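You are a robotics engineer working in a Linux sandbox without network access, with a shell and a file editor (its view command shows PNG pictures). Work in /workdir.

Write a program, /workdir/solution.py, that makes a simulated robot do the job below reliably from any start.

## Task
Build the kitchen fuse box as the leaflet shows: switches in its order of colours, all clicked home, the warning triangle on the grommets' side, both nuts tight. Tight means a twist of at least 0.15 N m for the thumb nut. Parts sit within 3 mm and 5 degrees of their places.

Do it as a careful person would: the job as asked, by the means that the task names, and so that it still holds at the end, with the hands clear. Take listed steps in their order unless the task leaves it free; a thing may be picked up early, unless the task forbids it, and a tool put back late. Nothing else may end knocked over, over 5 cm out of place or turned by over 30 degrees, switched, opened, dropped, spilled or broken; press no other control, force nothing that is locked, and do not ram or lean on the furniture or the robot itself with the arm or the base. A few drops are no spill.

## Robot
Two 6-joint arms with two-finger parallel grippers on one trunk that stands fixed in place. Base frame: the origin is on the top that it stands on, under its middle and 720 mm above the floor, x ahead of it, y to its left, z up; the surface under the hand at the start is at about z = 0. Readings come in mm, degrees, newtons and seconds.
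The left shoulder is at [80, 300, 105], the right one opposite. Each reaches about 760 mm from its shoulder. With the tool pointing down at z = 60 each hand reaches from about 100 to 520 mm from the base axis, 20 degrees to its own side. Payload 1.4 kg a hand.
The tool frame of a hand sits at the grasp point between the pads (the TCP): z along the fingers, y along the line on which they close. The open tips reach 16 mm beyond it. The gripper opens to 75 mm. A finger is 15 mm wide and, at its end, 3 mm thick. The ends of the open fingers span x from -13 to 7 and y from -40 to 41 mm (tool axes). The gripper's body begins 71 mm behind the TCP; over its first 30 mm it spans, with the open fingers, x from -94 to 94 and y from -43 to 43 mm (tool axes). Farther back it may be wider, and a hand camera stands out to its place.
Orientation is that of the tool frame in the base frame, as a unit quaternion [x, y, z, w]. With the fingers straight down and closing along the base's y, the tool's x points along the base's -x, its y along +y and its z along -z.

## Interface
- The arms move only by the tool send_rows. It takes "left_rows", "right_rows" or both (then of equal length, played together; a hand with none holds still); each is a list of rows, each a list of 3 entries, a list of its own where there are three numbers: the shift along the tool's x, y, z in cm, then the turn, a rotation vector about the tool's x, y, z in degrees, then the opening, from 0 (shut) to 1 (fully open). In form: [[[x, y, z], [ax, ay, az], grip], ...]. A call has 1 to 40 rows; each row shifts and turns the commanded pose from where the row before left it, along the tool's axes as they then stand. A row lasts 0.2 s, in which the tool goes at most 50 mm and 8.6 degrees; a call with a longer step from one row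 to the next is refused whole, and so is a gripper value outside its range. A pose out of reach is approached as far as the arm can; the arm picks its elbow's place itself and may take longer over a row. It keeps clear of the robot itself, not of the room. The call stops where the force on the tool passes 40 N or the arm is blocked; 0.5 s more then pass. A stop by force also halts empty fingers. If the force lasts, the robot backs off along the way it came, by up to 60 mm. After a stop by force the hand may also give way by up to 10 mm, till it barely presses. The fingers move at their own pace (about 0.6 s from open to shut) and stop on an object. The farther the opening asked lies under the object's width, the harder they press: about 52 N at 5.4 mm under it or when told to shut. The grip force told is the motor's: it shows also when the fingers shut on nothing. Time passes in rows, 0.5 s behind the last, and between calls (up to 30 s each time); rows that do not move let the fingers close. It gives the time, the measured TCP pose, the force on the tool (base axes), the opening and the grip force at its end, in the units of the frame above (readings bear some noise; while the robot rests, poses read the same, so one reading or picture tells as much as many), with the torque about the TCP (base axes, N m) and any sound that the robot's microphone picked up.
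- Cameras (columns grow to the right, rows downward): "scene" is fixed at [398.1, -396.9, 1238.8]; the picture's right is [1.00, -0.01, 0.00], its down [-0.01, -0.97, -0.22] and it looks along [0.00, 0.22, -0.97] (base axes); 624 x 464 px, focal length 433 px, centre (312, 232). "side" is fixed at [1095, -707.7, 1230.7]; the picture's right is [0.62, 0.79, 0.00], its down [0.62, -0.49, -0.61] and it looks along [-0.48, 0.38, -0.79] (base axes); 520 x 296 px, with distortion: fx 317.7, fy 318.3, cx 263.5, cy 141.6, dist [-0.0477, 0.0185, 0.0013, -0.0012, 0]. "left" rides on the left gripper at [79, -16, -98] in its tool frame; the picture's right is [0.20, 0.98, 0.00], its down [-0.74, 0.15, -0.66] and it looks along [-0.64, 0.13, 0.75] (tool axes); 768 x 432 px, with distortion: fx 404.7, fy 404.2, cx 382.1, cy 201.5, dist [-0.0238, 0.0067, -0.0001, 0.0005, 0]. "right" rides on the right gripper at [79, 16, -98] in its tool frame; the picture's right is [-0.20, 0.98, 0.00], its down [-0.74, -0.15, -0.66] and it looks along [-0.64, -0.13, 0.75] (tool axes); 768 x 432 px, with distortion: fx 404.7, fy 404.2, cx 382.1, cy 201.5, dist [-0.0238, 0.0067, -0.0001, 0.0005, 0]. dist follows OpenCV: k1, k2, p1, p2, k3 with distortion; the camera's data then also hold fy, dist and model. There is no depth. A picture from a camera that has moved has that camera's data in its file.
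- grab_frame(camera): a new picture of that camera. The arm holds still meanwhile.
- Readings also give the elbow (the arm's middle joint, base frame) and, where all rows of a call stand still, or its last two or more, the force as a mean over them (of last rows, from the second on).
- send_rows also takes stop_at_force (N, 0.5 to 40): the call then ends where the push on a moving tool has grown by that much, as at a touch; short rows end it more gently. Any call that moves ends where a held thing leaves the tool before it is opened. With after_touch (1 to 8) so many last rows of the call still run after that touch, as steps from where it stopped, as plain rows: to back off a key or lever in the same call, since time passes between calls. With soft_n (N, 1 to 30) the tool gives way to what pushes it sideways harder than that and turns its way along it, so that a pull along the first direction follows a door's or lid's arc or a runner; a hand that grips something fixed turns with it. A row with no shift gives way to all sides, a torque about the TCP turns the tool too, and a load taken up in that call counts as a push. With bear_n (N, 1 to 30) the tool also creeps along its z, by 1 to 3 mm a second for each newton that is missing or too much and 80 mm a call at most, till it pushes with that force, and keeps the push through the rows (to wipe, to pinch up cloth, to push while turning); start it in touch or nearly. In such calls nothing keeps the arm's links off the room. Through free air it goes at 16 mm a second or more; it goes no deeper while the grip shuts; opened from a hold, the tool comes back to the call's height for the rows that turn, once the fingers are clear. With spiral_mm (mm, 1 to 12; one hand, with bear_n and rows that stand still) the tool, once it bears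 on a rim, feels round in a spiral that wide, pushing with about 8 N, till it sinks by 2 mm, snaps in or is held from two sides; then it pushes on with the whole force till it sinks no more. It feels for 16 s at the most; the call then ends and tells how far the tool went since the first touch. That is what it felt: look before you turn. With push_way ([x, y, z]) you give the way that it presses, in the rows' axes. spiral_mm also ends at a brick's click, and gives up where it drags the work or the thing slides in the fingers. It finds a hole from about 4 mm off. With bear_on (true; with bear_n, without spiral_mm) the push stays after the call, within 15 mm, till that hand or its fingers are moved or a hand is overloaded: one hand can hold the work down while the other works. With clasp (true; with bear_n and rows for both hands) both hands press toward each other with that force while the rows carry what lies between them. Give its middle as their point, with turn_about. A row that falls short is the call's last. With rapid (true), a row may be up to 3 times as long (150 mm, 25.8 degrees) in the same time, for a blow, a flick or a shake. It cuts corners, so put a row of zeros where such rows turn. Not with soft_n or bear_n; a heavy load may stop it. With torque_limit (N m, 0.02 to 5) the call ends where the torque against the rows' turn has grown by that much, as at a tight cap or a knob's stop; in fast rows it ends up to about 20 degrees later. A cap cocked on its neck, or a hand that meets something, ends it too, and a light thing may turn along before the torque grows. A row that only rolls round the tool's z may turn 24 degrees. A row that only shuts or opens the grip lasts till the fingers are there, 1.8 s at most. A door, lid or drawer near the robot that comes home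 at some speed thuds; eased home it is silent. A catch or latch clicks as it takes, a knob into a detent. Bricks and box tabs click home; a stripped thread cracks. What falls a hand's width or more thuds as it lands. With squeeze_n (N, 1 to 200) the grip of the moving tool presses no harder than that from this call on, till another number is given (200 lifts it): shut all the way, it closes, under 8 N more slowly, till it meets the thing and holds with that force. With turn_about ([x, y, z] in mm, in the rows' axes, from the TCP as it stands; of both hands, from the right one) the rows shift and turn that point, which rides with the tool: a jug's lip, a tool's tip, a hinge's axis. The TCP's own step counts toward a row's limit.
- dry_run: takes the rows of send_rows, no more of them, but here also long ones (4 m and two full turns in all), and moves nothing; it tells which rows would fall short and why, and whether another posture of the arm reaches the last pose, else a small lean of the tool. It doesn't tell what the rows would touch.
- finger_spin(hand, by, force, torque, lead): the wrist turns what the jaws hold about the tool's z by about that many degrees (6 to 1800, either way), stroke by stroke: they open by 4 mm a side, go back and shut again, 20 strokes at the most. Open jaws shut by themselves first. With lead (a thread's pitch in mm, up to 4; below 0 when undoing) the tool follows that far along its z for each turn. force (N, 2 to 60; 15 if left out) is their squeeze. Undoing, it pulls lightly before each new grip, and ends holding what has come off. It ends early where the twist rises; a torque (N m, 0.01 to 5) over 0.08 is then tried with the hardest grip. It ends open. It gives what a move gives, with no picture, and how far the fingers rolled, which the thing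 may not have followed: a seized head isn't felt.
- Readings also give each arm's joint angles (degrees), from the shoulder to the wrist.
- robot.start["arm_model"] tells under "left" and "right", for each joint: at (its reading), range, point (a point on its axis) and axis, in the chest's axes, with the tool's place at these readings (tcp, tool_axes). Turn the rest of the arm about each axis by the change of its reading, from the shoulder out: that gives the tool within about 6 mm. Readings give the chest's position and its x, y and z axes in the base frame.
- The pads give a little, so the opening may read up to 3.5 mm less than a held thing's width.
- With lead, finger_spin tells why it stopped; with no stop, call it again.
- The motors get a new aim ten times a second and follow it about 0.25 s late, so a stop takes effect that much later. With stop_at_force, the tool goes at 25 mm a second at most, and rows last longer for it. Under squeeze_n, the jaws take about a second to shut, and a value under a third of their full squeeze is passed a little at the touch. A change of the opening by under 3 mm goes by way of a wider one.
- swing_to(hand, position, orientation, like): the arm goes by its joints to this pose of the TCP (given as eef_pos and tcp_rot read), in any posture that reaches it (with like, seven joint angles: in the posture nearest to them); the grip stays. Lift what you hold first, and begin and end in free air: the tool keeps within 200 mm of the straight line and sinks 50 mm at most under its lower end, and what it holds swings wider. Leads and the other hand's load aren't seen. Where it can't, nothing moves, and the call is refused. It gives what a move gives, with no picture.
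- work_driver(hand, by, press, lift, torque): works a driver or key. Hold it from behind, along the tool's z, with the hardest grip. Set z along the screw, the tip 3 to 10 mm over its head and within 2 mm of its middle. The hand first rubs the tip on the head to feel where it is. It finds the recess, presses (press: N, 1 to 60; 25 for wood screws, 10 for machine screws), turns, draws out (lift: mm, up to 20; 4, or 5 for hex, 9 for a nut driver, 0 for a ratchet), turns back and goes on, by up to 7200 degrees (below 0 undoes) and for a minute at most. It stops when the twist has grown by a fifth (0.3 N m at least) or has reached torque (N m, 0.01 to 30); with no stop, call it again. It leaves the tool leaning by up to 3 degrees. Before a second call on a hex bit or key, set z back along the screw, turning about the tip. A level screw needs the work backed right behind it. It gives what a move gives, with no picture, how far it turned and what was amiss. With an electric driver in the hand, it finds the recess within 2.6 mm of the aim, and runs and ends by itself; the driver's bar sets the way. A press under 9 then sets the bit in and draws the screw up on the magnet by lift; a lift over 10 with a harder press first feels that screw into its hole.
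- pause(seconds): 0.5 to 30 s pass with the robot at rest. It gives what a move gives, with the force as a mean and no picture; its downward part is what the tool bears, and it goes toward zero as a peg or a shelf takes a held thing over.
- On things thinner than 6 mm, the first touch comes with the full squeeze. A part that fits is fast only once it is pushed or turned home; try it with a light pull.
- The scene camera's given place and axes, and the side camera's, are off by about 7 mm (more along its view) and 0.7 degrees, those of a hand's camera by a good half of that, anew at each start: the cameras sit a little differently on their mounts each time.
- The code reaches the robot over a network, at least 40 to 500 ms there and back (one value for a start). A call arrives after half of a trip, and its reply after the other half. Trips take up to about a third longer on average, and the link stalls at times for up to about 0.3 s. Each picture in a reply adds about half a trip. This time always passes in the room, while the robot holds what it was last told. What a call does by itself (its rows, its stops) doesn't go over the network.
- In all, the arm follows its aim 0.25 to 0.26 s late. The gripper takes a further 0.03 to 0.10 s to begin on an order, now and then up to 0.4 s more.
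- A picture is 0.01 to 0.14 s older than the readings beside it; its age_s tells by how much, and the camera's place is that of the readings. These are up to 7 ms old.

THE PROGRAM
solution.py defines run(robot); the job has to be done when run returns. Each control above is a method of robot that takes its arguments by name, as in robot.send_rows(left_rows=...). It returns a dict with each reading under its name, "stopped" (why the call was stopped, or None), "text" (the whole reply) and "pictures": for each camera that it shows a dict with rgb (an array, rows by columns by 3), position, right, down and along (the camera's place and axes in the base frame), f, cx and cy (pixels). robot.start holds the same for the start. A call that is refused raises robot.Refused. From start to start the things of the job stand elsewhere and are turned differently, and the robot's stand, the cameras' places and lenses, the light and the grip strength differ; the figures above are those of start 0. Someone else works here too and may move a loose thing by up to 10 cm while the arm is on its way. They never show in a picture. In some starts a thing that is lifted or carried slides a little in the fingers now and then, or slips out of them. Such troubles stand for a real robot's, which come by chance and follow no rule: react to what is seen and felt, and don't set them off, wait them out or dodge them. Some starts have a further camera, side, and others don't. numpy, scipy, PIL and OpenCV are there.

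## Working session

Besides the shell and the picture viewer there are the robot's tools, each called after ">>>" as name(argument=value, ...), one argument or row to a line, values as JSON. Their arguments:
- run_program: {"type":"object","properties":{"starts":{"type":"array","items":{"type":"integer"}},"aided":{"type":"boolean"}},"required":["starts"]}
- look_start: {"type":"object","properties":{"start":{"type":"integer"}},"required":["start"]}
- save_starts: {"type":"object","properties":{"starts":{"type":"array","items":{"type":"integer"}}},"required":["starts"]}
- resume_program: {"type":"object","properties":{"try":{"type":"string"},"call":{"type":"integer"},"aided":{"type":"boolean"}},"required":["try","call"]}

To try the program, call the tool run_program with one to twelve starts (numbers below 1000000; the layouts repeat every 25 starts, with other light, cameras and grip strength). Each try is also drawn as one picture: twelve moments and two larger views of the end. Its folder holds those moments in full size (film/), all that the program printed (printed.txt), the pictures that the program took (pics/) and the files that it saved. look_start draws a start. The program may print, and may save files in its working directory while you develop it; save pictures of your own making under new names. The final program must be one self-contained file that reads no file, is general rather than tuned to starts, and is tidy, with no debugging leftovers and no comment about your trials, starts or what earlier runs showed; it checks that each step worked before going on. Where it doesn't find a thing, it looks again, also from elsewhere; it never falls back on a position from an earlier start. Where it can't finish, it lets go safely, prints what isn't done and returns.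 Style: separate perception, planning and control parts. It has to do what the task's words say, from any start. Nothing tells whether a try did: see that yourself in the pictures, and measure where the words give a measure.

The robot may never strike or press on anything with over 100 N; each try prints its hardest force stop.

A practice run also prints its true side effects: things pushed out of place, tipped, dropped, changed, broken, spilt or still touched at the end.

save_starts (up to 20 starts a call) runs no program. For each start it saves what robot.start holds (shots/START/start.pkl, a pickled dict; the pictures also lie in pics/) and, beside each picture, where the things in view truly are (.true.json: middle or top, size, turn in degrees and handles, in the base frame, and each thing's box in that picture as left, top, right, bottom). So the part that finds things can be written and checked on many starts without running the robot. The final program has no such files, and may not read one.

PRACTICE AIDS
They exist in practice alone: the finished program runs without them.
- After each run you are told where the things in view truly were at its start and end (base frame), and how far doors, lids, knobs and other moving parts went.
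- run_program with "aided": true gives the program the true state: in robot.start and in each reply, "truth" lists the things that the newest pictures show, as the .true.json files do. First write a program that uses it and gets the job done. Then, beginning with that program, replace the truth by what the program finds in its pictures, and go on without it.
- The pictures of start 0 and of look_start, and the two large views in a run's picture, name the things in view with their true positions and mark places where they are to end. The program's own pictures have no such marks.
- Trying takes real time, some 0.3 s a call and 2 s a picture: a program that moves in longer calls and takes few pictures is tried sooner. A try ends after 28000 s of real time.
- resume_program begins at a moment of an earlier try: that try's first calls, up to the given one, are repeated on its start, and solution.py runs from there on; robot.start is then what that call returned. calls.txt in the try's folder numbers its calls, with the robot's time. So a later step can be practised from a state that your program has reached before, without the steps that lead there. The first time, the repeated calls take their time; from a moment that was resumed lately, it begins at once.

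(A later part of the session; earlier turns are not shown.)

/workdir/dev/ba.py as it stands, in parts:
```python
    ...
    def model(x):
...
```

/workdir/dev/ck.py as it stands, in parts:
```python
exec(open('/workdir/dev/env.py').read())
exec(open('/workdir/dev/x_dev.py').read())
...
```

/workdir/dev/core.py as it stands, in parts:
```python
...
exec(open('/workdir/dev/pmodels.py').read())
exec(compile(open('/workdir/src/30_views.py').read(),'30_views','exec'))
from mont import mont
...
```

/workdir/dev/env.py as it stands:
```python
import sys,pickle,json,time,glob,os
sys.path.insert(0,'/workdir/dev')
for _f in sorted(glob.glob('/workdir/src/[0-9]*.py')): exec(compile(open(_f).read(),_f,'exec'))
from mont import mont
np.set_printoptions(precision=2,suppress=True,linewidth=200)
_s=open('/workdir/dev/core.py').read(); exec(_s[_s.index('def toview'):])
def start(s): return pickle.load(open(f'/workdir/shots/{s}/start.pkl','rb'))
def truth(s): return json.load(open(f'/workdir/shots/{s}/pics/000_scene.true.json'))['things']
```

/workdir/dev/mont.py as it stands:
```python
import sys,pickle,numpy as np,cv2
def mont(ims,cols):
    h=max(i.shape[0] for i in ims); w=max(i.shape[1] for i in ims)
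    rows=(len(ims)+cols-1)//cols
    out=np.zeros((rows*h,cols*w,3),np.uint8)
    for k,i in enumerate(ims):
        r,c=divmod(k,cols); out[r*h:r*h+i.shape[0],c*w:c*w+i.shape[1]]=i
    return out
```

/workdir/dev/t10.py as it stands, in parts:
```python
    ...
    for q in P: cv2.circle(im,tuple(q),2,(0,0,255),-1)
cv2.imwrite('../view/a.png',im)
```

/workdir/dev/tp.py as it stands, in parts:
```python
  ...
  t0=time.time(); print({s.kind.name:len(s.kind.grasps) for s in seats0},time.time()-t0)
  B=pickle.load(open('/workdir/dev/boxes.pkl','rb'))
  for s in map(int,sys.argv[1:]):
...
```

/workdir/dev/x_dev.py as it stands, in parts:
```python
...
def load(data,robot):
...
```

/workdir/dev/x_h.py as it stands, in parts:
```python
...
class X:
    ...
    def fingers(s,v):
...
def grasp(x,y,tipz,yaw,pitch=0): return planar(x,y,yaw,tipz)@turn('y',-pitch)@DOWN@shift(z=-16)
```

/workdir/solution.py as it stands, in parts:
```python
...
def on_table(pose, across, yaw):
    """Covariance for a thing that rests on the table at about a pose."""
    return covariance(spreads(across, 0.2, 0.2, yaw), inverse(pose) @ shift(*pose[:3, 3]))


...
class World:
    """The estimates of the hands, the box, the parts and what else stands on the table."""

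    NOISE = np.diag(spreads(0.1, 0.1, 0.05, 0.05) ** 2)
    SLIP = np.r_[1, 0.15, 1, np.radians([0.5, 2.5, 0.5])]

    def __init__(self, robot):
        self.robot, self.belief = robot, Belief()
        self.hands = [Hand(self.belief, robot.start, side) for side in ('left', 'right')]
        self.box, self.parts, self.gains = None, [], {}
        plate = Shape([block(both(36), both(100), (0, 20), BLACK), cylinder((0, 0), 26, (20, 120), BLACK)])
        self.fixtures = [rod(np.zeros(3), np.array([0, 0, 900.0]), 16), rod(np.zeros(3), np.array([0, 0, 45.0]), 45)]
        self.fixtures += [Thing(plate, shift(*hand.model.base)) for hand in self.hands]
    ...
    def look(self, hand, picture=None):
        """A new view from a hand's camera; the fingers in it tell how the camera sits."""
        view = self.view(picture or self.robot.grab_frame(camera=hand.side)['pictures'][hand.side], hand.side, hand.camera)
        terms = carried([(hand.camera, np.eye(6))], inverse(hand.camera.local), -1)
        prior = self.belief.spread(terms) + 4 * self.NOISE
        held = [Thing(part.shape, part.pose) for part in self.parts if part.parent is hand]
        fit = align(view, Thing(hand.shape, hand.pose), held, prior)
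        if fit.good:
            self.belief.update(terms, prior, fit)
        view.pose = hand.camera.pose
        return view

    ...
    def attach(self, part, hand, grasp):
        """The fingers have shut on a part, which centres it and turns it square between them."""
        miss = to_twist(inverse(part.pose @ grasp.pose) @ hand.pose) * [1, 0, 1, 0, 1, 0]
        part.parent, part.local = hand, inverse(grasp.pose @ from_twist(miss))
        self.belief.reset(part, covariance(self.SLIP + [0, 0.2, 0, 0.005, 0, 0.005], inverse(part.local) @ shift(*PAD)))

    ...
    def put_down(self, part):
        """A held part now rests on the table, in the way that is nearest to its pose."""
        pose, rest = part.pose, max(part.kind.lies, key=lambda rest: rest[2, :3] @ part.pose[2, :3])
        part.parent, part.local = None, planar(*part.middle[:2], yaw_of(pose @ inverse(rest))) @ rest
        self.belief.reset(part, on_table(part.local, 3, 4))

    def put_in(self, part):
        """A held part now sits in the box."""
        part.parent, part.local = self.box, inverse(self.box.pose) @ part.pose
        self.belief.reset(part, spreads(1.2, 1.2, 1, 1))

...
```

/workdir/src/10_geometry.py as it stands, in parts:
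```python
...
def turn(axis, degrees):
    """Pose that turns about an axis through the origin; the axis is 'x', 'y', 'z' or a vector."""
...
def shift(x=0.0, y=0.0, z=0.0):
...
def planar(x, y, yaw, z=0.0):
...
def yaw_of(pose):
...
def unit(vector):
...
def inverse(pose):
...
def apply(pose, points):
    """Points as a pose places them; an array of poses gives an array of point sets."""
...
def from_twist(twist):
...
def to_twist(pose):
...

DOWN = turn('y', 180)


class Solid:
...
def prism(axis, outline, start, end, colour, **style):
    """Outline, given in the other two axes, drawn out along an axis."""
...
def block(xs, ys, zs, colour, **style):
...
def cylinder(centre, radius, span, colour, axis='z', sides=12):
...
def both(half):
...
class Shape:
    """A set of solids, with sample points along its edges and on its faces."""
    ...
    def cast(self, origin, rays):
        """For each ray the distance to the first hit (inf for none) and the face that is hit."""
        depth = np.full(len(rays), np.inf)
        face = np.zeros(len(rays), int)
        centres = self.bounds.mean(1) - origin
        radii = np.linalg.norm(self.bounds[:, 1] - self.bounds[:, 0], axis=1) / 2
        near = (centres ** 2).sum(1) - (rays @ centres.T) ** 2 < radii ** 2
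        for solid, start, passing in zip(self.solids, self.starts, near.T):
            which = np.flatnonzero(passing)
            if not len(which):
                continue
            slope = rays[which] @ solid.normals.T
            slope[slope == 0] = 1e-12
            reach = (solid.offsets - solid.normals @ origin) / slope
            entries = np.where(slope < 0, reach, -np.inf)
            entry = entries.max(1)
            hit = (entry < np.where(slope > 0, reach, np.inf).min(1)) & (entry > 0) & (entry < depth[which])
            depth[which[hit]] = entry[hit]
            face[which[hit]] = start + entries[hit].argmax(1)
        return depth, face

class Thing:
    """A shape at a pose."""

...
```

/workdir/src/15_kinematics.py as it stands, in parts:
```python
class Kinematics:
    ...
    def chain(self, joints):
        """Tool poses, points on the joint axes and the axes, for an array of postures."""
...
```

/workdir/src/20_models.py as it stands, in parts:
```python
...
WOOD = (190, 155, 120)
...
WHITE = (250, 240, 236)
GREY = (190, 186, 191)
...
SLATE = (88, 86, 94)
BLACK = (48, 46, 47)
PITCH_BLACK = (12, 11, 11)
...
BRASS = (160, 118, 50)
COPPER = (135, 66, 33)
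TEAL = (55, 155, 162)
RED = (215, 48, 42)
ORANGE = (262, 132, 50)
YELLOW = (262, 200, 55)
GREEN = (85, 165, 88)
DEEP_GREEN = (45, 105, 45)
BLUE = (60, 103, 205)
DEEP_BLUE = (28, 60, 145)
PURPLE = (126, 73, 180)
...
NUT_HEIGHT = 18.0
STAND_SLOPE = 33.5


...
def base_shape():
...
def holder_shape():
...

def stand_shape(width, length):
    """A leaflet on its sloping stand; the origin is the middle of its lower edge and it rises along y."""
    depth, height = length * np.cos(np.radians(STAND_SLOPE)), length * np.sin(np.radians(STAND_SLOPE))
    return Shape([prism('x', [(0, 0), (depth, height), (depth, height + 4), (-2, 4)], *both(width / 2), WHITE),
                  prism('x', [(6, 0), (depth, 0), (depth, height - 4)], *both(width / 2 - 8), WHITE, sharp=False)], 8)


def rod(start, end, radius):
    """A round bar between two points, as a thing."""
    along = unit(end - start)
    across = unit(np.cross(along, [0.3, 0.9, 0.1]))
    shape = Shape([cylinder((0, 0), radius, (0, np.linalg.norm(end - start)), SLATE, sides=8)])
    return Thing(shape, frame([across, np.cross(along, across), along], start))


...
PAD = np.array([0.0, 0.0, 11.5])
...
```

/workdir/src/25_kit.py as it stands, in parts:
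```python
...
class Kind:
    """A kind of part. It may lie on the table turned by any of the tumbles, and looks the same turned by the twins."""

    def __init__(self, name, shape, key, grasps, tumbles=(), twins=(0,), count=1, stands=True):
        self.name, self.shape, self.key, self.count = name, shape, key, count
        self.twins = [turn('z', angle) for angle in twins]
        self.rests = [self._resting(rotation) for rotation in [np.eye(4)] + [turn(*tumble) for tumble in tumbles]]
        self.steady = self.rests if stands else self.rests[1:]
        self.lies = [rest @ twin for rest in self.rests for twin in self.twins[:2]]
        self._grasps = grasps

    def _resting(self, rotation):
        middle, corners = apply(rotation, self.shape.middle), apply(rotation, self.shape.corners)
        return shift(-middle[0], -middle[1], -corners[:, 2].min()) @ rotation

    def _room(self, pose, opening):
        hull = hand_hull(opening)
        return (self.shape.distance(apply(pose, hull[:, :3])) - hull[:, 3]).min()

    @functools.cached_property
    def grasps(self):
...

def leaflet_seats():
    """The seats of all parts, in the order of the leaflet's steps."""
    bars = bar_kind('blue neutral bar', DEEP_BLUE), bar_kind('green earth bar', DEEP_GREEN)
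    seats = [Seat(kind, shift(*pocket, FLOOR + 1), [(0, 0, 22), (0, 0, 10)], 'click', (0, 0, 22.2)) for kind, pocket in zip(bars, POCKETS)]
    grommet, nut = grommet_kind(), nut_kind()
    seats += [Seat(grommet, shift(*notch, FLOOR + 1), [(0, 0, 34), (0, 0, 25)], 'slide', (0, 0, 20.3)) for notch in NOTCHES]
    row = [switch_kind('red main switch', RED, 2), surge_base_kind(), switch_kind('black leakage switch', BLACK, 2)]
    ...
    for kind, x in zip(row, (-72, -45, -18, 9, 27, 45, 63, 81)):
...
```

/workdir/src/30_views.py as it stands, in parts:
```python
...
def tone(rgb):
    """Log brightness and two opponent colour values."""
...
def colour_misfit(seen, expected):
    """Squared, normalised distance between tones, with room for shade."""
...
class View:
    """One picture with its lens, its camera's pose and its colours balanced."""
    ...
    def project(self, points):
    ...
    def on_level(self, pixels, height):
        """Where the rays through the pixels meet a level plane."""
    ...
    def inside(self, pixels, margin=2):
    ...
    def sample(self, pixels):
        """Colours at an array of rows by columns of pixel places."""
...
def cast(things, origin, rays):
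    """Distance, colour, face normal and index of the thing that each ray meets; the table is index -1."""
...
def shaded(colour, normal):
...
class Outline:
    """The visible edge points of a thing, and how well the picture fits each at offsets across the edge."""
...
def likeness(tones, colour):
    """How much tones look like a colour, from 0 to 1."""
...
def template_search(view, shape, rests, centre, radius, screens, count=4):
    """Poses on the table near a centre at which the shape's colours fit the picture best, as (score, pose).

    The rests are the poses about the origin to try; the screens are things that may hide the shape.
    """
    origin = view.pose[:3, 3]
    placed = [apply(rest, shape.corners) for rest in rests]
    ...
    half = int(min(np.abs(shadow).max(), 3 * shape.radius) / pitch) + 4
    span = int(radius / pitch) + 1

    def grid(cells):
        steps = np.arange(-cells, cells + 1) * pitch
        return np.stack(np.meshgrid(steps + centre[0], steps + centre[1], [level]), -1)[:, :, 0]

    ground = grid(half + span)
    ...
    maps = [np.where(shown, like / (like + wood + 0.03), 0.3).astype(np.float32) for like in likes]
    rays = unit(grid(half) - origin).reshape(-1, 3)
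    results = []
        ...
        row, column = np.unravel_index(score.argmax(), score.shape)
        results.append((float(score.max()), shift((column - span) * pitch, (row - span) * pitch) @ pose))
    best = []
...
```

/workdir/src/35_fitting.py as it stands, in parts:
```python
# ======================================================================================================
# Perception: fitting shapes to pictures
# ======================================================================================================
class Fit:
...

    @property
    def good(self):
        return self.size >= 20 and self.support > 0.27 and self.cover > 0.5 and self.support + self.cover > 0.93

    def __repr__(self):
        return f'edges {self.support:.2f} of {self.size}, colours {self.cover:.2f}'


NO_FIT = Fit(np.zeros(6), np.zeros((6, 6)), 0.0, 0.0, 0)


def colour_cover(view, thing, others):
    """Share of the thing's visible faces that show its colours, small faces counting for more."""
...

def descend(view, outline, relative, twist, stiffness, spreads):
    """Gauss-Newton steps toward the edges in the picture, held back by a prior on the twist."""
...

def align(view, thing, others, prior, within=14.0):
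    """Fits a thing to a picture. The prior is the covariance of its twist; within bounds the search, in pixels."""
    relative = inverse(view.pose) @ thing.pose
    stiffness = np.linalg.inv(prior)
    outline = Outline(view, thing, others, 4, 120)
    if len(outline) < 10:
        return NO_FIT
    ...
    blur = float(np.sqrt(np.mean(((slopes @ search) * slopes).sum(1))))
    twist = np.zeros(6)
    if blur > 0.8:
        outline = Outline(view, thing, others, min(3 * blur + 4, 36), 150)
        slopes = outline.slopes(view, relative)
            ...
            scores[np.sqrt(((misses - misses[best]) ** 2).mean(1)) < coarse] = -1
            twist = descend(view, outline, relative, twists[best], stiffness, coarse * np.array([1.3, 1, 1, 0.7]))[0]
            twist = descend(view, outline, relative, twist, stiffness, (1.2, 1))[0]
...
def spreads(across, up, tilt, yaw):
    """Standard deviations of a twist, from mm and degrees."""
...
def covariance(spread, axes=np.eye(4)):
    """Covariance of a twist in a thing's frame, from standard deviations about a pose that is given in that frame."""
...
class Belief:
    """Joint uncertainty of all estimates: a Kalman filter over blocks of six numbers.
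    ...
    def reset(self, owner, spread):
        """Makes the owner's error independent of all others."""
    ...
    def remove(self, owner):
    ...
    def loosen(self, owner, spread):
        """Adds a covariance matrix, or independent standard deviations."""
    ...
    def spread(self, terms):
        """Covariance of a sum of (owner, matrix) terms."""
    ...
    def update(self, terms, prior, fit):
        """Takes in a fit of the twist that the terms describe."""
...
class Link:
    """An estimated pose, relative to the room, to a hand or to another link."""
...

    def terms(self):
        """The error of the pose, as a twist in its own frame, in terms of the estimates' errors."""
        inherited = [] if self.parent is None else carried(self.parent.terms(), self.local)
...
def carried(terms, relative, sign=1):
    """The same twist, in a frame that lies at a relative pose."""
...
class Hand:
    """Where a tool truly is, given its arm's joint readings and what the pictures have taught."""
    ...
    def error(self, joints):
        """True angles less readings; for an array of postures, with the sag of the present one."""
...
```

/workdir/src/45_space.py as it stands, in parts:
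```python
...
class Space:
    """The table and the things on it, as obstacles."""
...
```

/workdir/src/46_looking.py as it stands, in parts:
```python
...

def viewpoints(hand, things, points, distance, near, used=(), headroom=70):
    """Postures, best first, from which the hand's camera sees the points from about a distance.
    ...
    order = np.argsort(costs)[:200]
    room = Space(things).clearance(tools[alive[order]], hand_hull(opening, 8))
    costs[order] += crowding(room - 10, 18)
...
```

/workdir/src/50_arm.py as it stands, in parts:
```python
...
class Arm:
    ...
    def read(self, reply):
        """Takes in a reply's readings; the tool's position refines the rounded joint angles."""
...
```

```bash
cd /workdir; df -h /workdir | tail -1; python3 - <<'E'
def sub(p,a,b,n=1):
    s=open(p).read(); assert a in s,(p,a); open(p,'w').write(s.replace(a,b) if n==0 else s.replace(a,b,n))
# models
s=open('src/20_models.py').read()
old=s[s.index('def stand_shape'):s.index('def rod(')]
sub('src/20_models.py',old,'''def stand_shape(slope, width=420, length=324):
    """A leaflet on its sloping stand; the origin is the middle of its lower edge and it rises along y."""
    depth, height = length * np.cos(np.radians(slope)), length * np.sin(np.radians(slope))
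    return Shape([prism('x', [(0, 0), (depth, height - 4), (depth - 2, height), (-2, 4)], *both(width / 2), WHITE),
                  prism('x', [(6, 0), (depth, 0), (depth, height - 8)], *both(width / 2 - 12), WHITE, sharp=False)], 8)


''')
sub('src/20_models.py','STAND_SLOPE = 33.5\n','')
# template search with a pair of radii
s=open('src/30_views.py').read()
sub('src/30_views.py','''    The rests are the poses about the origin to try; the screens are things that may hide the shape.
''','''    The rests are the poses about the origin to try; the screens are things that may hide the shape.
    The radius may differ between x and y.
''')
sub('src/30_views.py','span = int(radius / pitch) + 1','span = (np.ones(2) * radius / pitch).astype(int) + 1')
sub('src/30_views.py','''        steps = np.arange(-cells, cells + 1) * pitch
        return np.stack(np.meshgrid(steps + centre[0], steps + centre[1], [level]), -1)[:, :, 0]
''','''        xs, ys = (middle + np.arange(-cell, cell + 1) * pitch for middle, cell in zip(centre, cells))
        return np.stack(np.meshgrid(xs, ys, [level]), -1)[:, :, 0]
''')
sub('src/30_views.py','unit(grid(half) - origin)','unit(grid((half, half)) - origin)')
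sub('src/30_views.py','shift((column - span) * pitch, (row - span) * pitch) @ pose','shift(*((column, row) - span) * pitch) @ pose')
# align from a guess
sub('src/35_fitting.py','''def align(view, thing, others, prior, within=14.0):
    """Fits a thing to a picture. The prior is the covariance of its twist; within bounds the search, in pixels."""
    relative = inverse(view.pose) @ thing.pose
    stiffness = np.linalg.inv(prior)
    outline = Outline(view, thing, others, 4, 120)
''','''def align(view, thing, others, prior, guess=np.zeros(6), within=14.0):
    """Fits a thing to a picture. The prior is the covariance of its twist; within bounds the search round the guess, in pixels."""
    relative = inverse(view.pose) @ thing.pose
    stiffness = np.linalg.inv(prior)
    guessed = Thing(thing.shape, thing.pose @ from_twist(guess))
    outline = Outline(view, guessed, others, 4, 120)
''')
sub('src/35_fitting.py','''    twist = np.zeros(6)
    if blur > 0.8:
        outline = Outline(view, thing, others, min(3 * blur + 4, 36), 150)''','''    twist = guess
    if blur > 0.8:
        outline = Outline(view, guessed, others, min(3 * blur + 4, 36), 150)''')
sub('src/35_fitting.py','descend(view, outline, relative, twists[best], stiffness','descend(view, outline, relative, guess + twists[best], stiffness')
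s=open('src/35_fitting.py').read()
old=s[s.index('def colour_cover'):s.index('def descend')]
sub('src/35_fitting.py',old,'''def pixel_grid(view, thing, count):
    """About so many pixel places, in rows and columns, over where a thing shows."""
    pixels = view.project(apply(thing.pose, thing.shape.corners))
    low = np.clip(pixels.min(0), 2, view.size - 5)
    high = np.clip(pixels.max(0), low + 1, view.size - 3)
    step = max(1.0, np.sqrt(np.prod(high - low) / count))
    return np.stack(np.meshgrid(np.arange(low[0], high[0], step), np.arange(low[1], high[1], step)), -1)


def colour_cover(view, thing, others):
    """Share of the thing's visible faces that show its colours, small faces counting for more."""
    grid = pixel_grid(view, thing, 1500)
    _, colour, normal, owner = cast([thing] + others, view.pose[:3, 3], view.rays(grid))
    own = owner == 0
    if own.sum() < 10:
        return 0.0
    seen = tone(view.sample(grid)).reshape(-1, 3)[own]
    misfit = colour_misfit(seen, tone(shaded(colour[own], normal[own])))
    agrees = np.exp(-(misfit / 10) ** 2) * np.where(colour_misfit(seen, tone(WOOD)) + 1 < misfit, 0.2, 1)
    labels = np.unique(colour[own], axis=0, return_inverse=True)[1]
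    weights = np.bincount(labels)[labels] ** -0.5
    return float(weights @ agrees / weights.sum())


def preference(view, thing, rival, others):
    """How much better a thing suits the picture than a rival does, from -1 to 1, where their colours differ."""
    grid = pixel_grid(view, thing, 6000)
    seen, rays = tone(view.sample(grid)).reshape(-1, 3), view.rays(grid)
    first, second = (cast([candidate] + others, view.pose[:3, 3], rays) for candidate in (thing, rival))
    differ = np.abs(first[1] - second[1]).max(1) > 40
    misfits = [np.minimum(colour_misfit(seen[differ], tone(shaded(colour[differ], normal[differ]))), 4) for _, colour, normal, _ in (first, second)]
    return float((misfits[1] - misfits[0]).sum() / 4 / (differ.sum() + 20))


''')
sub('src/35_fitting.py','''    @property
    def good(self):
        return self.size >= 20 and self.support > 0.27 and self.cover > 0.5 and self.support + self.cover > 0.93
''','''    @property
    def score(self):
        return self.support + self.cover

    @property
    def good(self):
        return self.size >= 20 and self.support > 0.27 and self.cover > 0.5 and self.score > 0.93
''')
sub('src/35_fitting.py','''    def terms(self):
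        jacobian, weight''','''    @property
    def body(self):
        """Rough shapes of the arm behind the fingers."""
        points, camera = apply(self.base.pose, self.model.chain(self.joints + self.error(self.joints))[1]), self.camera.pose[:3, 3]
        palm = apply(self.pose, [-44, 0, -110])
        return [rod(*points[1:3], 60), rod(*points[2:4], 55), rod(points[3], palm, 60), rod(palm, camera, 28)]

    def terms(self):
        jacobian, weight''')
E
cat > src/40_world.py <<'E'

# ======================================================================================================
# Perception: what is where
# ======================================================================================================


def on_table(pose, across, yaw, up=0.2, tilt=0.2):
    """Covariance for a thing that rests on the table at about a pose."""
    return covariance(spreads(across, up, tilt, yaw), inverse(pose) @ shift(*pose[:3, 3]))


class Piece(Link):
    """A thing whose pose is estimated; a part of the kit has a kind, and a score for its best sighting."""

    def __init__(self, belief, shape, pose, spread, kind=None):
        super().__init__(belief, pose, spread)
        self.shape, self.kind, self.score = shape, kind, 0.0

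    @property
    def middle(self):
        return apply(self.pose, self.shape.middle)


class World:
    """The estimates of the hands, the box, the parts and what else stands on the table.

    Fences stand for ground that has not been surveyed: they are kept clear of, but hide nothing.
    """

    NOISE = np.diag(spreads(0.1, 0.1, 0.05, 0.05) ** 2)
    SLIP = np.r_[1, 0.15, 1, np.radians([0.5, 2.5, 0.5])]

    def __init__(self, robot):
        self.robot, self.belief = robot, Belief()
        self.hands = [Hand(self.belief, robot.start, side) for side in ('left', 'right')]
        self.box, self.parts, self.scenery, self.fences, self.gains = None, [], [], [], {}
        plate = Shape([block(both(36), both(100), (0, 20), BLACK), cylinder((0, 0), 26, (20, 120), BLACK)])
        self.fixtures = [rod(np.zeros(3), np.array([0, 0, 900.0]), 16), rod(np.zeros(3), np.array([0, 0, 45.0]), 45)]
        self.fixtures += [Thing(plate, shift(*hand.model.base)) for hand in self.hands]

    def things(self, *left_out):
        pieces = [piece for piece in [self.box] + self.parts if piece is not None and piece not in left_out]
        return [Thing(piece.shape, piece.pose) for piece in pieces] + self.scenery + self.fixtures

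    def screens(self, *left_out):
        """All that may hide a thing from a hand's camera."""
        return [Thing(hand.shape, hand.pose) for hand in self.hands] + self.things(*left_out)

    def space(self, *left_out):
        return Space(self.things(*left_out) + self.fences)

    def view(self, name, camera=None):
        """A new view from a camera; one that stands fixed is taken to be about where its picture says."""
        view = View(self.robot.grab_frame(camera=name)['pictures'][name], self.gains.get(name))
        view.camera = camera or Link(self.belief, view.pose, spreads(7, 10, 0.7, 0.7))
        view.arms = [part for hand in self.hands for part in hand.body + [Thing(hand.shape, hand.pose)]]
        view.pose, self.gains[name] = view.camera.pose, view.gains
        return view

    def look(self, hand):
        """A new view from a hand's camera; the fingers in it tell how the camera sits."""
        view = self.view(hand.side, hand.camera)
        terms = carried([(hand.camera, np.eye(6))], inverse(hand.camera.local), -1)
        prior = self.belief.spread(terms) + 4 * self.NOISE
        held = [Thing(part.shape, part.pose) for part in self.parts if part.parent is hand]
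        fit = align(view, Thing(hand.shape, hand.pose), held, prior)
        if fit.good:
            self.belief.update(terms, prior, fit)
        view.pose = hand.camera.pose
        return view

    def refine(self, view, piece, guess=None):
        """Fits a piece to a view, beginning at a guessed pose if there is one, and takes the fit in if it is good."""
        terms = piece.terms() + carried(view.camera.terms(), inverse(view.pose) @ piece.pose, -1)
        prior = self.belief.spread(terms) + self.NOISE
        twist = np.zeros(6) if guess is None else to_twist(inverse(piece.pose) @ guess)
        fit = align(view, Thing(piece.shape, piece.pose), self.screens(piece), prior, twist)
        if fit.good:
            self.belief.update(terms, prior, fit)
            view.pose, piece.score = view.camera.pose, max(piece.score, fit.score)
        return fit

    def add(self, kind, pose, spread):
        self.parts.append(Piece(self.belief, kind.shape, pose, spread, kind))
        return self.parts[-1]

    def forget(self, part):
        self.parts.remove(part)
        self.belief.remove(part)

    def loose(self, kind=None):
        """The parts that are neither held nor in their seats, of one kind or of all."""
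        return [part for part in self.parts if part.parent is None and kind in (None, part.kind)]

    def missing(self, kinds):
        return [kind for kind in kinds if sum(part.kind is kind for part in self.parts) < kind.count]

    def attach(self, part, hand, grasp):
        """The fingers have shut on a part, which centres it and turns it square between them."""
        miss = to_twist(inverse(part.pose @ grasp.pose) @ hand.pose) * [1, 0, 1, 0, 1, 0]
        part.parent, part.local = hand, inverse(grasp.pose @ from_twist(miss))
        self.belief.reset(part, covariance(self.SLIP + [0, 0.2, 0, 0.005, 0, 0.005], inverse(part.local) @ shift(*PAD)))

    def allow_slip(self, part, factor=1.0):
        self.belief.loosen(part, covariance(self.SLIP * factor, inverse(part.local) @ shift(*PAD)))

    def put_down(self, part):
        """A held part now rests on the table, in the way that is nearest to its pose."""
        pose, rest = part.pose, max(part.kind.lies, key=lambda rest: rest[2, :3] @ part.pose[2, :3])
        part.parent, part.local = None, planar(*part.middle[:2], yaw_of(pose @ inverse(rest))) @ rest
        self.belief.reset(part, on_table(part.local, 3, 4))

    def put_in(self, part):
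        """A held part now sits in the box."""
        part.parent, part.local = self.box, inverse(self.box.pose) @ part.pose
        self.belief.reset(part, spreads(1.2, 1.2, 1, 1))
E
cat > src/42_search.py <<'E'

# ======================================================================================================
# Perception: finding things
# ======================================================================================================

TABLE = (-50, 740)
WORK_SPAN = 680
PALETTE = (WOOD, BRASS, COPPER, WHITE, GREY, SLATE, BLACK, TEAL, RED, ORANGE, YELLOW, GREEN, DEEP_GREEN, BLUE, DEEP_BLUE, PURPLE)


def best_fit(view, shape, candidates, screens, across):
    """The best good fit, and its pose, from candidate poses on the table; (NO_FIT, None) where there is none."""
    results = [(NO_FIT, None)]
    for pose in candidates:
        fit = align(view, Thing(shape, pose), screens, on_table(pose, across, 5, across / 2, 1))
        results += [(fit, pose @ from_twist(fit.twist))] if fit.good else []
    return max(results, key=lambda result: result[0].score)


def find_box(view, screens):
    """Where the fuse box's base is in a view, or None."""
    shape, headings = base_shape(), [turn('z', yaw) for yaw in range(0, 360, 10)]
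    found = template_search(view, shape, headings, np.array([330.0, 0]), (230, 420), screens)
    pose = best_fit(view, shape, [pose for _, pose in found], screens, 8)[1]
    if pose is None:
        return None
    return pose if preference(view, Thing(shape, pose), Thing(shape, pose @ turn('z', 180)), screens) > 0 else pose @ turn('z', 180)


def find_stands(view, box, screens):
    """The leaflet stands in a view; they face the robot."""
    stands, shapes, headings = [], [stand_shape(slope) for slope in (33.5, 27)], [turn('z', yaw) for yaw in range(-110, -69, 5)]
    for _ in range(2):
        found = [(score, Thing(shape, pose)) for shape in shapes for y in (-600, 0, 600) for score, pose in
                 template_search(view, shape, headings, box[:2, 3] + [90, y], (130, 300), screens + stands, 1)]
        score, stand = max(found, key=lambda result: result[0])
        if score < 0.5:
            break
        stand.pose = stand.pose @ from_twist(align(view, stand, screens + stands, on_table(stand.pose, 12, 3)).twist)
        stands.append(stand)
    return stands


class Search:
    """Looks for parts in a view, where the known things do not explain what it shows."""

    STEP = 3
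    RANGE = 540
    SURE = 1.1

    def __init__(self, world, view):
        self.world, self.view = world, view
        size = view.size // self.STEP
        self.pixels = (np.stack(np.meshgrid(np.arange(size[0]), np.arange(size[1])), -1) + 0.5) * self.STEP - 0.5
        self.rays = view.rays(self.pixels)
        tones = tone(cv2.resize(view.rgb, tuple(size), interpolation=cv2.INTER_AREA))
        self.likes = {colour: likeness(tones, colour) for colour in PALETTE}
        self.best = np.max(list(self.likes.values()), 0)
        ground = view.on_level(self.pixels, 20).reshape(size[1], size[0], 3)
        distance = np.linalg.norm(ground - view.pose[:3, 3], axis=2)
        self.areas = (self.STEP * distance / view.focal[0]) ** 2
        self.open = (distance < self.RANGE) & (np.abs(ground[..., 1] - world.box.pose[1, 3]) < WORK_SPAN)
        self.open &= (ground[..., 0] > TABLE[0]) & (ground[..., 0] < TABLE[1] + 40)
        self._explain(world.things() + view.arms)

    def _explain(self, things):
        covered = cast(things, self.view.pose[:3, 3], self.rays)[3].reshape(self.open.shape) >= 0
        self.open &= cv2.dilate(covered.astype(np.uint8), np.ones((3, 3))) == 0

    def _seeds(self, kind):
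        """The middles of the unexplained patches that have the kind's key colour and a likely size, largest first."""
        like = self.likes[kind.key]
        count, labels = cv2.connectedComponents((self.open & (like > 0.45) & (like > 0.7 * self.best)).astype(np.uint8))
        areas = np.bincount(labels.ravel(), self.areas.ravel())
        likely = [label for label in range(1, count) if 0.15 < areas[label] / kind.key_area < 5]
        return [self.pixels[labels == label].mean(0) for label in sorted(likely, key=lambda label: -areas[label])[:4]]

    def _sighting(self, kind, seed):
        """The best fit of a kind whose key colour shows at a pixel, with its pose."""
        screens, found = self.world.screens(), []
        for rest in kind.rests:
            anchor = apply(rest, kind.key_point)
            yaws = range(0, 360 // len(kind.twins) if rest is kind.rests[0] else 360, 10)
            found += template_search(self.view, kind.shape, [turn('z', yaw) @ shift(*-anchor[:2]) @ rest for yaw in yaws],
                                     self.view.on_level(seed, anchor[2])[0, :2], 24, screens, 2)
        found.sort(key=lambda result: -result[0])
        fit, pose = best_fit(self.view, kind.shape, [pose for score, pose in found[:3] if score > 0.3], screens, 4)
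        if pose is None or self._clashes(kind, pose):
            return NO_FIT, None
        return fit, kind.reversed(pose) if self.world_prefers(kind, pose, screens) < 0 else pose

    def world_prefers(self, kind, pose, screens):
        return preference(self.view, Thing(kind.shape, pose), Thing(kind.shape, kind.reversed(pose)), screens)

    def _clashes(self, kind, pose):
        points = apply(pose, kind.shape.skin)
        return any(thing.shape.distance(apply(inverse(thing.pose), points)).min() < -5 for thing in self.world.things())

    def find(self, kinds):
        """Adds the parts that show. Kinds of like colours compete for each patch; bright colours come first, white last."""
        found = []
        for family in ('bright', 'dark', 'white'):
            rivals = [kind for kind in kinds if kind.family == family]
            if not self.world.missing(rivals):
                continue
            sightings = [(*self._sighting(kind, seed), kind) for kind in rivals for seed in self._seeds(kind)]
            for fit, pose, kind in sorted(sightings, key=lambda sighting: -sighting[0].score):
                if fit.score > self.SURE and not self._clashes(kind, pose) and self._make_way(kind, fit.score):
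                    found.append(self.world.add(kind, pose, on_table(pose, 0.01, 0.01, 0.01, 0.01)))
                    self.world.settle_on_table(found[-1], self.view)
                    found[-1].score = fit.score
                    self._explain([found[-1]])
        return found

    def _make_way(self, kind, score):
        """Tells whether one more part of a kind may be added, dropping a much less sure one if need be."""
        if self.world.missing([kind]):
            return True
        weakest = min(self.world.loose(kind), key=lambda part: part.score, default=None)
        if weakest is None or weakest.score > score - 0.1:
            return False
        self.world.forget(weakest)
        return True
E
```

```text
/dev/vda        252G  2.3G   79G   3% /
```

```bash
cd /workdir; python3 - <<'E'
def sub(p,a,b,n=1):
    s=open(p).read(); assert a in s,(p,a); open(p,'w').write(s.replace(a,b) if n==0 else s.replace(a,b,n))
sub('src/10_geometry.py',"DOWN = turn('y', 180)\n","DOWN = turn('y', 180)\nHALF_TURN = turn('z', 180)\n")
sub('src/10_geometry.py',"        return depth, face\n\nclass Thing","        return depth, face\n\n\nclass Thing")
sub('src/25_kit.py','''    """A kind of part. It may lie on the table turned by any of the tumbles, and looks the same turned by the twins."""
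''','''    """A kind of part. It may lie on the table turned by any of the tumbles, and looks the same turned by the twins.

    The key is the colour by which it is spotted.
    """
''')
sub('src/25_kit.py','''        self._grasps = grasps

''','''        self._grasps = grasps
        keyed = np.vstack([solid.corners for solid in shape.solids if (solid.colour == key).all()])
        self.key_point, self.key_area = (keyed.min(0) + keyed.max(0)) / 2, np.sort(np.ptp(keyed, axis=0))[1:].prod()
        self.family = 'dark' if max(key) < 100 else 'pale' if min(key) > 170 else 'bright'

    def laid(self, pose):
        """The pose at rest on the table that is nearest to a pose."""
        rest = max(self.lies, key=lambda rest: rest[2, :3] @ pose[2, :3])
        return planar(*apply(pose, self.shape.middle)[:2], yaw_of(pose @ inverse(rest))) @ rest

''')
sub('src/25_kit.py','''def leaflet_seats():''','''def holder_kind():
    return Kind('comb holder', holder_shape(), PITCH_BLACK, [], [], (0, 180))


def leaflet_seats():''')
sub('src/40_world.py','''        pose, rest = part.pose, max(part.kind.lies, key=lambda rest: rest[2, :3] @ part.pose[2, :3])
        part.parent, part.local = None, planar(*part.middle[:2], yaw_of(pose @ inverse(rest))) @ rest
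''','''        part.local, part.parent = part.kind.laid(part.pose), None
''')
sub('src/40_world.py','''    def __init__(self, robot):
        self.robot, self.belief = robot, Belief()''','''    def __init__(self, robot, kinds):
        self.robot, self.kinds, self.belief = robot, kinds, Belief()''')
s=open('src/42_search.py').read()
s=s[:s.index('    def _sighting')]+'''    def _sighting(self, kind, seed):
        """The best fit of a kind whose key colour shows at a pixel, with its pose."""
        screens, found = self.world.screens(), []
        for rest in kind.rests:
            anchor = apply(rest, kind.key_point)
            yaws = range(0, 360 // len(kind.twins) if rest is kind.rests[0] else 360, 10)
            found += template_search(self.view, kind.shape, [turn('z', yaw) @ shift(*-anchor[:2]) @ rest for yaw in yaws],
                                     self.view.on_level(seed, anchor[2])[0, :2], 24, screens, 2)
        found.sort(key=lambda result: -result[0])
        return best_fit(self.view, kind.shape, [pose for score, pose in found[:3] if score > 0.3], screens, 4)

    def _clashes(self, kind, pose):
        points = apply(pose, kind.shape.skin)
        return any(thing.shape.distance(apply(inverse(thing.pose), points)).min() < -5 for thing in self.world.things())

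    def _make_way(self, kind, score):
        """Tells whether one more part of a kind may be added, dropping a much less sure one if need be."""
        if self.world.missing([kind]):
            return True
        weakest = min(self.world.loose(kind), key=lambda part: part.score, default=None)
        if weakest is None or weakest.score > score - 0.1:
            return False
        self.world.forget(weakest)
        return True

    def run(self):
        """Adds the parts that show to the world. Kinds of like colours compete for each patch."""
        for family in ('bright', 'dark', 'pale'):
            rivals = [kind for kind in self.world.kinds if kind.family == family]
            if not self.world.missing(rivals):
                continue
            sightings = [(*self._sighting(kind, seed), kind) for kind in rivals for seed in self._seeds(kind)]
            for fit, pose, kind in sorted(sightings, key=lambda sighting: -sighting[0].score):
                if fit.score > self.SURE and not self._clashes(kind, pose) and self._make_way(kind, fit.score):
                    part = self.world.add(kind, kind.laid(pose), on_table(kind.laid(pose), 10, 8))
                    if self.world.refine(self.view, part, pose).good:
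                        self._explain([part])
                    else:
                        self.world.forget(part)


def review(world, view):
    """Checks the loose parts in a view, forgets those that are gone and looks for missing ones; gives those confirmed."""
    confirmed = []
    for part in sorted(world.loose(), key=lambda part: np.linalg.norm(part.middle - view.pose[:3, 3])):
        if np.linalg.norm(part.middle - view.pose[:3, 3]) > Search.RANGE:
            break
        fit = world.refine(view, part)
        if not fit.good and fit.size >= 30:
            world.belief.loosen(part, on_table(part.pose, 4, 5))
            fit = world.refine(view, part)
        if fit.good and rightness(view, part.shape, part.pose, world.screens(part)) > -0.15:
            confirmed.append(part)
        elif fit.good or fit.size >= 30 and fit.cover < 0.45:
            world.forget(part)
    if world.missing(world.kinds):
        Search(world, view).run()
    return confirmed


class Ground:
    """What a series of views has shown of the table, cell by cell."""

    PITCH = 10

    def __init__(self, world):
        self.world = world
        xs, ys = np.arange(*TABLE, self.PITCH), np.arange(-WORK_SPAN, WORK_SPAN, self.PITCH) + world.box.pose[1, 3]
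        self.cells = np.stack(np.meshgrid(xs, ys, [0]), -1)[:, :, 0]
        self.bare, self.pale = np.zeros((2,) + self.cells.shape[:2], bool)
        self.looks, self.sightings = np.zeros(self.bare.shape), []

    def _hidden(self, things, origin, which):
        hidden = np.zeros(which.shape, bool)
        hidden[which] = cast(things, origin, unit(self.cells[which] - origin))[3] >= 0
        return hidden

    def take_in(self, view):
        origin, pixels = view.pose[:3, 3], view.project(self.cells)
        distance = np.linalg.norm(self.cells - origin, axis=2)
        shown = view.inside(pixels) & ((self.cells - origin) @ view.pose[:3, 2] > 0.3 * distance) & (origin[2] > 0.3 * distance)
        shown &= ~self._hidden(view.arms, origin, shown)
        tones = np.array([tone(view.sample(view.project(self.cells + [x, y, 0]))) for x in (-3, 3) for y in (-3, 3)])
        wood, white, grey = (likeness(tones, colour) for colour in (WOOD, WHITE, GREY))
        self.bare |= shown & ((wood > 0.2) & (wood > np.maximum(white, grey))).all(0)
        self.pale |= shown & (white > 0.6).all(0)
        self.looks += shown & (distance < Search.RANGE - 60)
        self.sightings.append((origin, shown))

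    def _foreign(self):
        """The cells at which something showed that is neither the table nor a known thing, and those under known things."""
        things, foreign, taken = self.world.things(), np.zeros(self.bare.shape, bool), np.zeros(self.bare.shape, bool)
        for thing in things:
            footprint = cv2.convexHull(np.rint((apply(thing.pose, thing.shape.corners) - self.cells[0, 0])[:, :2] / self.PITCH).astype(np.int32))
            taken |= cv2.fillConvexPoly(np.zeros(taken.shape, np.uint8), footprint, 1) > 0
        taken = cv2.dilate(taken.astype(np.uint8), np.ones((3, 3))) > 0
        for origin, shown in self.sightings:
            asked = shown & ~self.bare & ~taken & ~foreign
            foreign |= asked & ~self._hidden(things, origin, asked)
        return foreign, taken

    def next_target(self, near):
        """Points where a look is most likely to find something, with a liking for those close to a point."""
        foreign, taken = self._foreign()
        doubt = np.where(self.bare, 0.004, np.where(foreign, 1, 0.15)) * ~taken * 0.25 ** self.looks
        doubt /= 1 + (np.abs(self.cells[..., 1] - self.world.box.pose[1, 3]) / 560) ** 16
        chances = np.sqrt(cv2.GaussianBlur(doubt, (0, 0), 5)) / (1 + np.linalg.norm(self.cells - near, axis=2) / 400)
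        around = np.linalg.norm(self.cells - self.cells.reshape(-1, 3)[chances.argmax()], axis=2)
        self.looks += 0.7 * (around < 80)
        weights = (doubt * np.exp(-(around / 110) ** 2)).ravel() + 1e-30
        return self.cells.reshape(-1, 3)[np.random.default_rng(0).choice(len(weights), 30, p=weights / weights.sum())] + [0, 0, 15]

    def fences(self):
        """Blocks over foreign things, high ones over pale things, and beyond the ground that was surveyed."""
        foreign = cv2.morphologyEx(self._foreign()[0].astype(np.uint8), cv2.MORPH_OPEN, np.ones((3, 3))) > 0
        tall = cv2.morphologyEx((foreign & self.pale).astype(np.uint8), cv2.MORPH_OPEN, np.ones((5, 5))) > 0
        blocks = [block((-200, 900), (side * WORK_SPAN, side * 1300) + self.world.box.pose[1, [3, 3]], (0, 130), GREY) for side in (-1, 1)]
        for mask, height in ((foreign, 28), (tall, 150)):
            for column in range(0, mask.shape[1], 3):
                ends = np.flatnonzero(np.diff(np.r_[0, mask[:, column:column + 3].any(1), 0])).reshape(-1, 2)
                xs = self.cells[0, column, 0] + np.array([-0.5, 2.5]) * self.PITCH
                blocks += [block(xs, self.cells[0, 0, 1] + (run - 0.5) * self.PITCH, (0, height), GREY) for run in ends]
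        return [Thing(Shape([solid]), np.eye(4)) for solid in blocks]
'''
s=s.replace('''def best_fit(view, shape, candidates, screens, across):
    """The best good fit, and its pose, from candidate poses on the table; (NO_FIT, None) where there is none."""
    results = [(NO_FIT, None)]
    for pose in candidates:
        fit = align(view, Thing(shape, pose), screens, on_table(pose, across, 5, across / 2, 1))
        results += [(fit, pose @ from_twist(fit.twist))] if fit.good else []
    return max(results, key=lambda result: result[0].score)
''','''def rightness(view, shape, pose, screens):
    """How much better a shape suits a view at a pose than turned round."""
    return preference(view, Thing(shape, pose), Thing(shape, pose @ HALF_TURN), screens)


def best_fit(view, shape, candidates, screens, across):
    """The best good fit, and its pose, from candidate poses on the table; (NO_FIT, None) where there is none."""
    def fitted(pose):
        fit = align(view, Thing(shape, pose), screens, on_table(pose, across, 5, across / 2, across / 4))
        return (fit, pose @ from_twist(fit.twist)) if fit.good else (NO_FIT, None)

    fit, pose = max(map(fitted, candidates), key=lambda result: result[0].score, default=(NO_FIT, None))
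    return fitted(pose @ HALF_TURN) if fit.good and rightness(view, shape, pose, screens) < 0 else (fit, pose)
''')
old=s[s.index('def find_box'):s.index('def find_stands')]
s=s.replace(old,'''def find_box(view, screens, expected=None):
    """Where the fuse box's base is in a view, anywhere before the robot or about at an expected pose; None if it isn't."""
    if expected is None:
        centre, radius, yaws = np.array([330.0, 0]), (230, 420), range(0, 360, 10)
    else:
        centre, radius, yaws = expected[:2, 3], 90, yaw_of(expected) + np.arange(-15, 16, 5)
    shape = base_shape()
    found = template_search(view, shape, [turn('z', yaw) for yaw in yaws], centre, radius, screens)
    return best_fit(view, shape, [pose for _, pose in found], screens, 8 if expected is None else 16)[1]


''')
s=s.replace('''

def rightness(''','''UNSURVEYED = Thing(Shape([block((-200, 900), both(1300), (0, 95), GREY),
                          prism('y', [(400, 95), (900, 95), (900, 190), (600, 190)], *both(1300), GREY)]), np.eye(4))


def rightness(''',1)
open('src/42_search.py','w').write(s)
sub('src/46_looking.py','def viewpoints(hand, things, points,','def viewpoints(hand, space, things, points,')
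sub('src/46_looking.py','room = Space(things).clearance','room = space.clearance')
E
cat > /tmp/t.py <<'E'
exec(open('/workdir/dev/env.py').read())
B=pickle.load(open('/workdir/dev/boxes.pkl','rb')); ims=[]
for s in range(25):
    st=start(s)
    class R: start=st; grab_frame=lambda self,camera:st
    w=World(R(),[]); t0=time.time()
    v=w.view('scene'); p=find_box(v,v.arms+w.fixtures); t1=time.time()
    if p is None: print(s,'none'); p=B[s]
    w.box=Piece(w.belief,base_shape(),p,on_table(p,30,5))
    stands=find_stands(v,p,v.arms+w.things())
    print(s,p[:3,3],round(yaw_of(p),1),(p-B[s])[:2,3],[((inverse(p)@t.pose)[:2,3].round(),round(yaw_of(t.pose)),round(t.shape.high[2])) for t in stands],round(t1-t0,1),round(time.time()-t1,1),flush=True)
    im=np.clip(v.rgb,0,255).astype(np.uint8)[:,:,::-1].copy()
    for t in stands+[w.box]+v.arms:
        cv2.polylines(im,[cv2.convexHull(v.project(apply(t.pose,t.shape.corners)).astype(np.int32))],True,(0,255,0) if t in stands else (255,0,255),1)
    cv2.putText(im,str(s),(5,25),0,0.9,(0,255,255),2); ims.append(cv2.resize(im,None,fx=.6,fy=.6,interpolation=cv2.INTER_AREA))
cv2.imwrite('view/a.png',mont(ims,5))
E
export OMP_NUM_THREADS=1 OPENBLAS_NUM_THREADS=1; python3 /tmp/t.py
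```

```text
0 [ 322.05 -192.4     0.52] -93.2 [0.31 0.54] [(array([-54., 110.]), -89, 179)] 1.3 1.0
1 [ 324.57 -171.46    0.67] -90.1 [-4.24  0.28] [(array([-85., 137.]), -88, 147)] 1.3 0.9
2 [ 339.69 -178.05    1.27] -90.3 [-3.24  0.76] [(array([-64., 156.]), -90, 147)] 1.2 0.9
3 [323.56 209.58   4.89] -89.5 [-5.25 -4.55] [(array([-60., 151.]), -90, 179)] 1.3 0.8
4 [345.85 -95.81  -0.12] -91.3 [-4.15  5.29] [(array([-41., 127.]), -84, 179), (array([-762.,   -1.]), -89, 147)] 1.3 1.0
5 [ 277.27 -175.16    2.72] -88.5 [-2.1  -3.41] [(array([-65., 163.]), -90, 179)] 1.3 0.9
6 [ 325.54 -133.43    0.74] -91.2 [ 3.79 -6.28] [(array([-25., 124.]), -90, 179)] 1.2 0.8
7 [ 334.16 -180.49    3.31] -90.1 [-1.71 -1.68] [(array([-61., 132.]), -90, 147)] 1.3 0.8
8 [309.18 221.92   3.28] -89.2 [1.56 0.73] [(array([-34., 117.]), -85, 147)] 1.3 0.8
9 [ 346.34 -192.44    4.81] -90.7 [-3.66  0.5 ] [(array([-72., 163.]), -91, 147)] 1.3 1.0
10 [ 334.98 -187.27    0.06] -89.9 [ 6.17 -1.4 ] [(array([-74., 141.]), -89, 179)] 1.4 1.0
11 [329.56 127.47   2.96] -90.6 [ 0.75 -1.89] [(array([-45., 120.]), -92, 179)] 1.4 0.9
12 [346.47   5.49   4.3 ] -90.3 [ 3.53 -1.58] [(array([-64., 111.]), -93, 179)] 1.4 0.9
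13 [ 322.48 -182.92    3.52] -91.4 [ 0.73 -4.11] [(array([-49., 115.]), -86, 179)] 1.3 1.0
14 [325.49 198.24   4.45] -89.7 [-3.32 -1.76] [(array([-26., 125.]), -85, 179)] 1.4 0.9
15 [ 341.33 -162.38    3.77] -89.6 [-1.61  2.3 ] [(array([-79., 119.]), -96, 179)] 1.3 0.9
16 [331.   219.89   0.5 ] -89.7 [ 2.2 -1.3] [(array([-66., 153.]), -92, 179)] 1.3 0.9
17 [339.15  19.11   2.67] -89.8 [ 3.28 -2.08] [(array([-40., 124.]), -93, 179)] 1.3 1.0
18 [317.34 125.4    6.63] -90.0 [2.66 5.31] [(array([-89., 140.]), -92, 179)] 1.3 0.9
19 [324.53 212.78  -1.25] -89.4 [ 2.78 -1.35] [(array([-71., 164.]), -89, 179)] 1.6 0.9
20 [256.54 175.81   3.32] -90.5 [-1.63  4.06] [(array([-82., 135.]), -92, 179)] 1.3 0.8
21 [325.04 106.01   2.66] -89.6 [-3.77 -2.17] [(array([-40., 101.]), -85, 179)] 1.4 1.0
22 [ 353.   -174.94    4.22] -90.5 [-4.06  3.87] [(array([-82., 111.]), -84, 179)] 1.5 0.9
23 [ 340.37 -182.32    1.41] -89.8 [-2.57 -3.52] [(array([-81., 124.]), -83, 179)] 1.5 1.1
24 [269.99 -73.75   2.36] -90.3 [-2.31 -3.11] [(array([-65., 100.]), -83, 179)] 1.6 1.2
```

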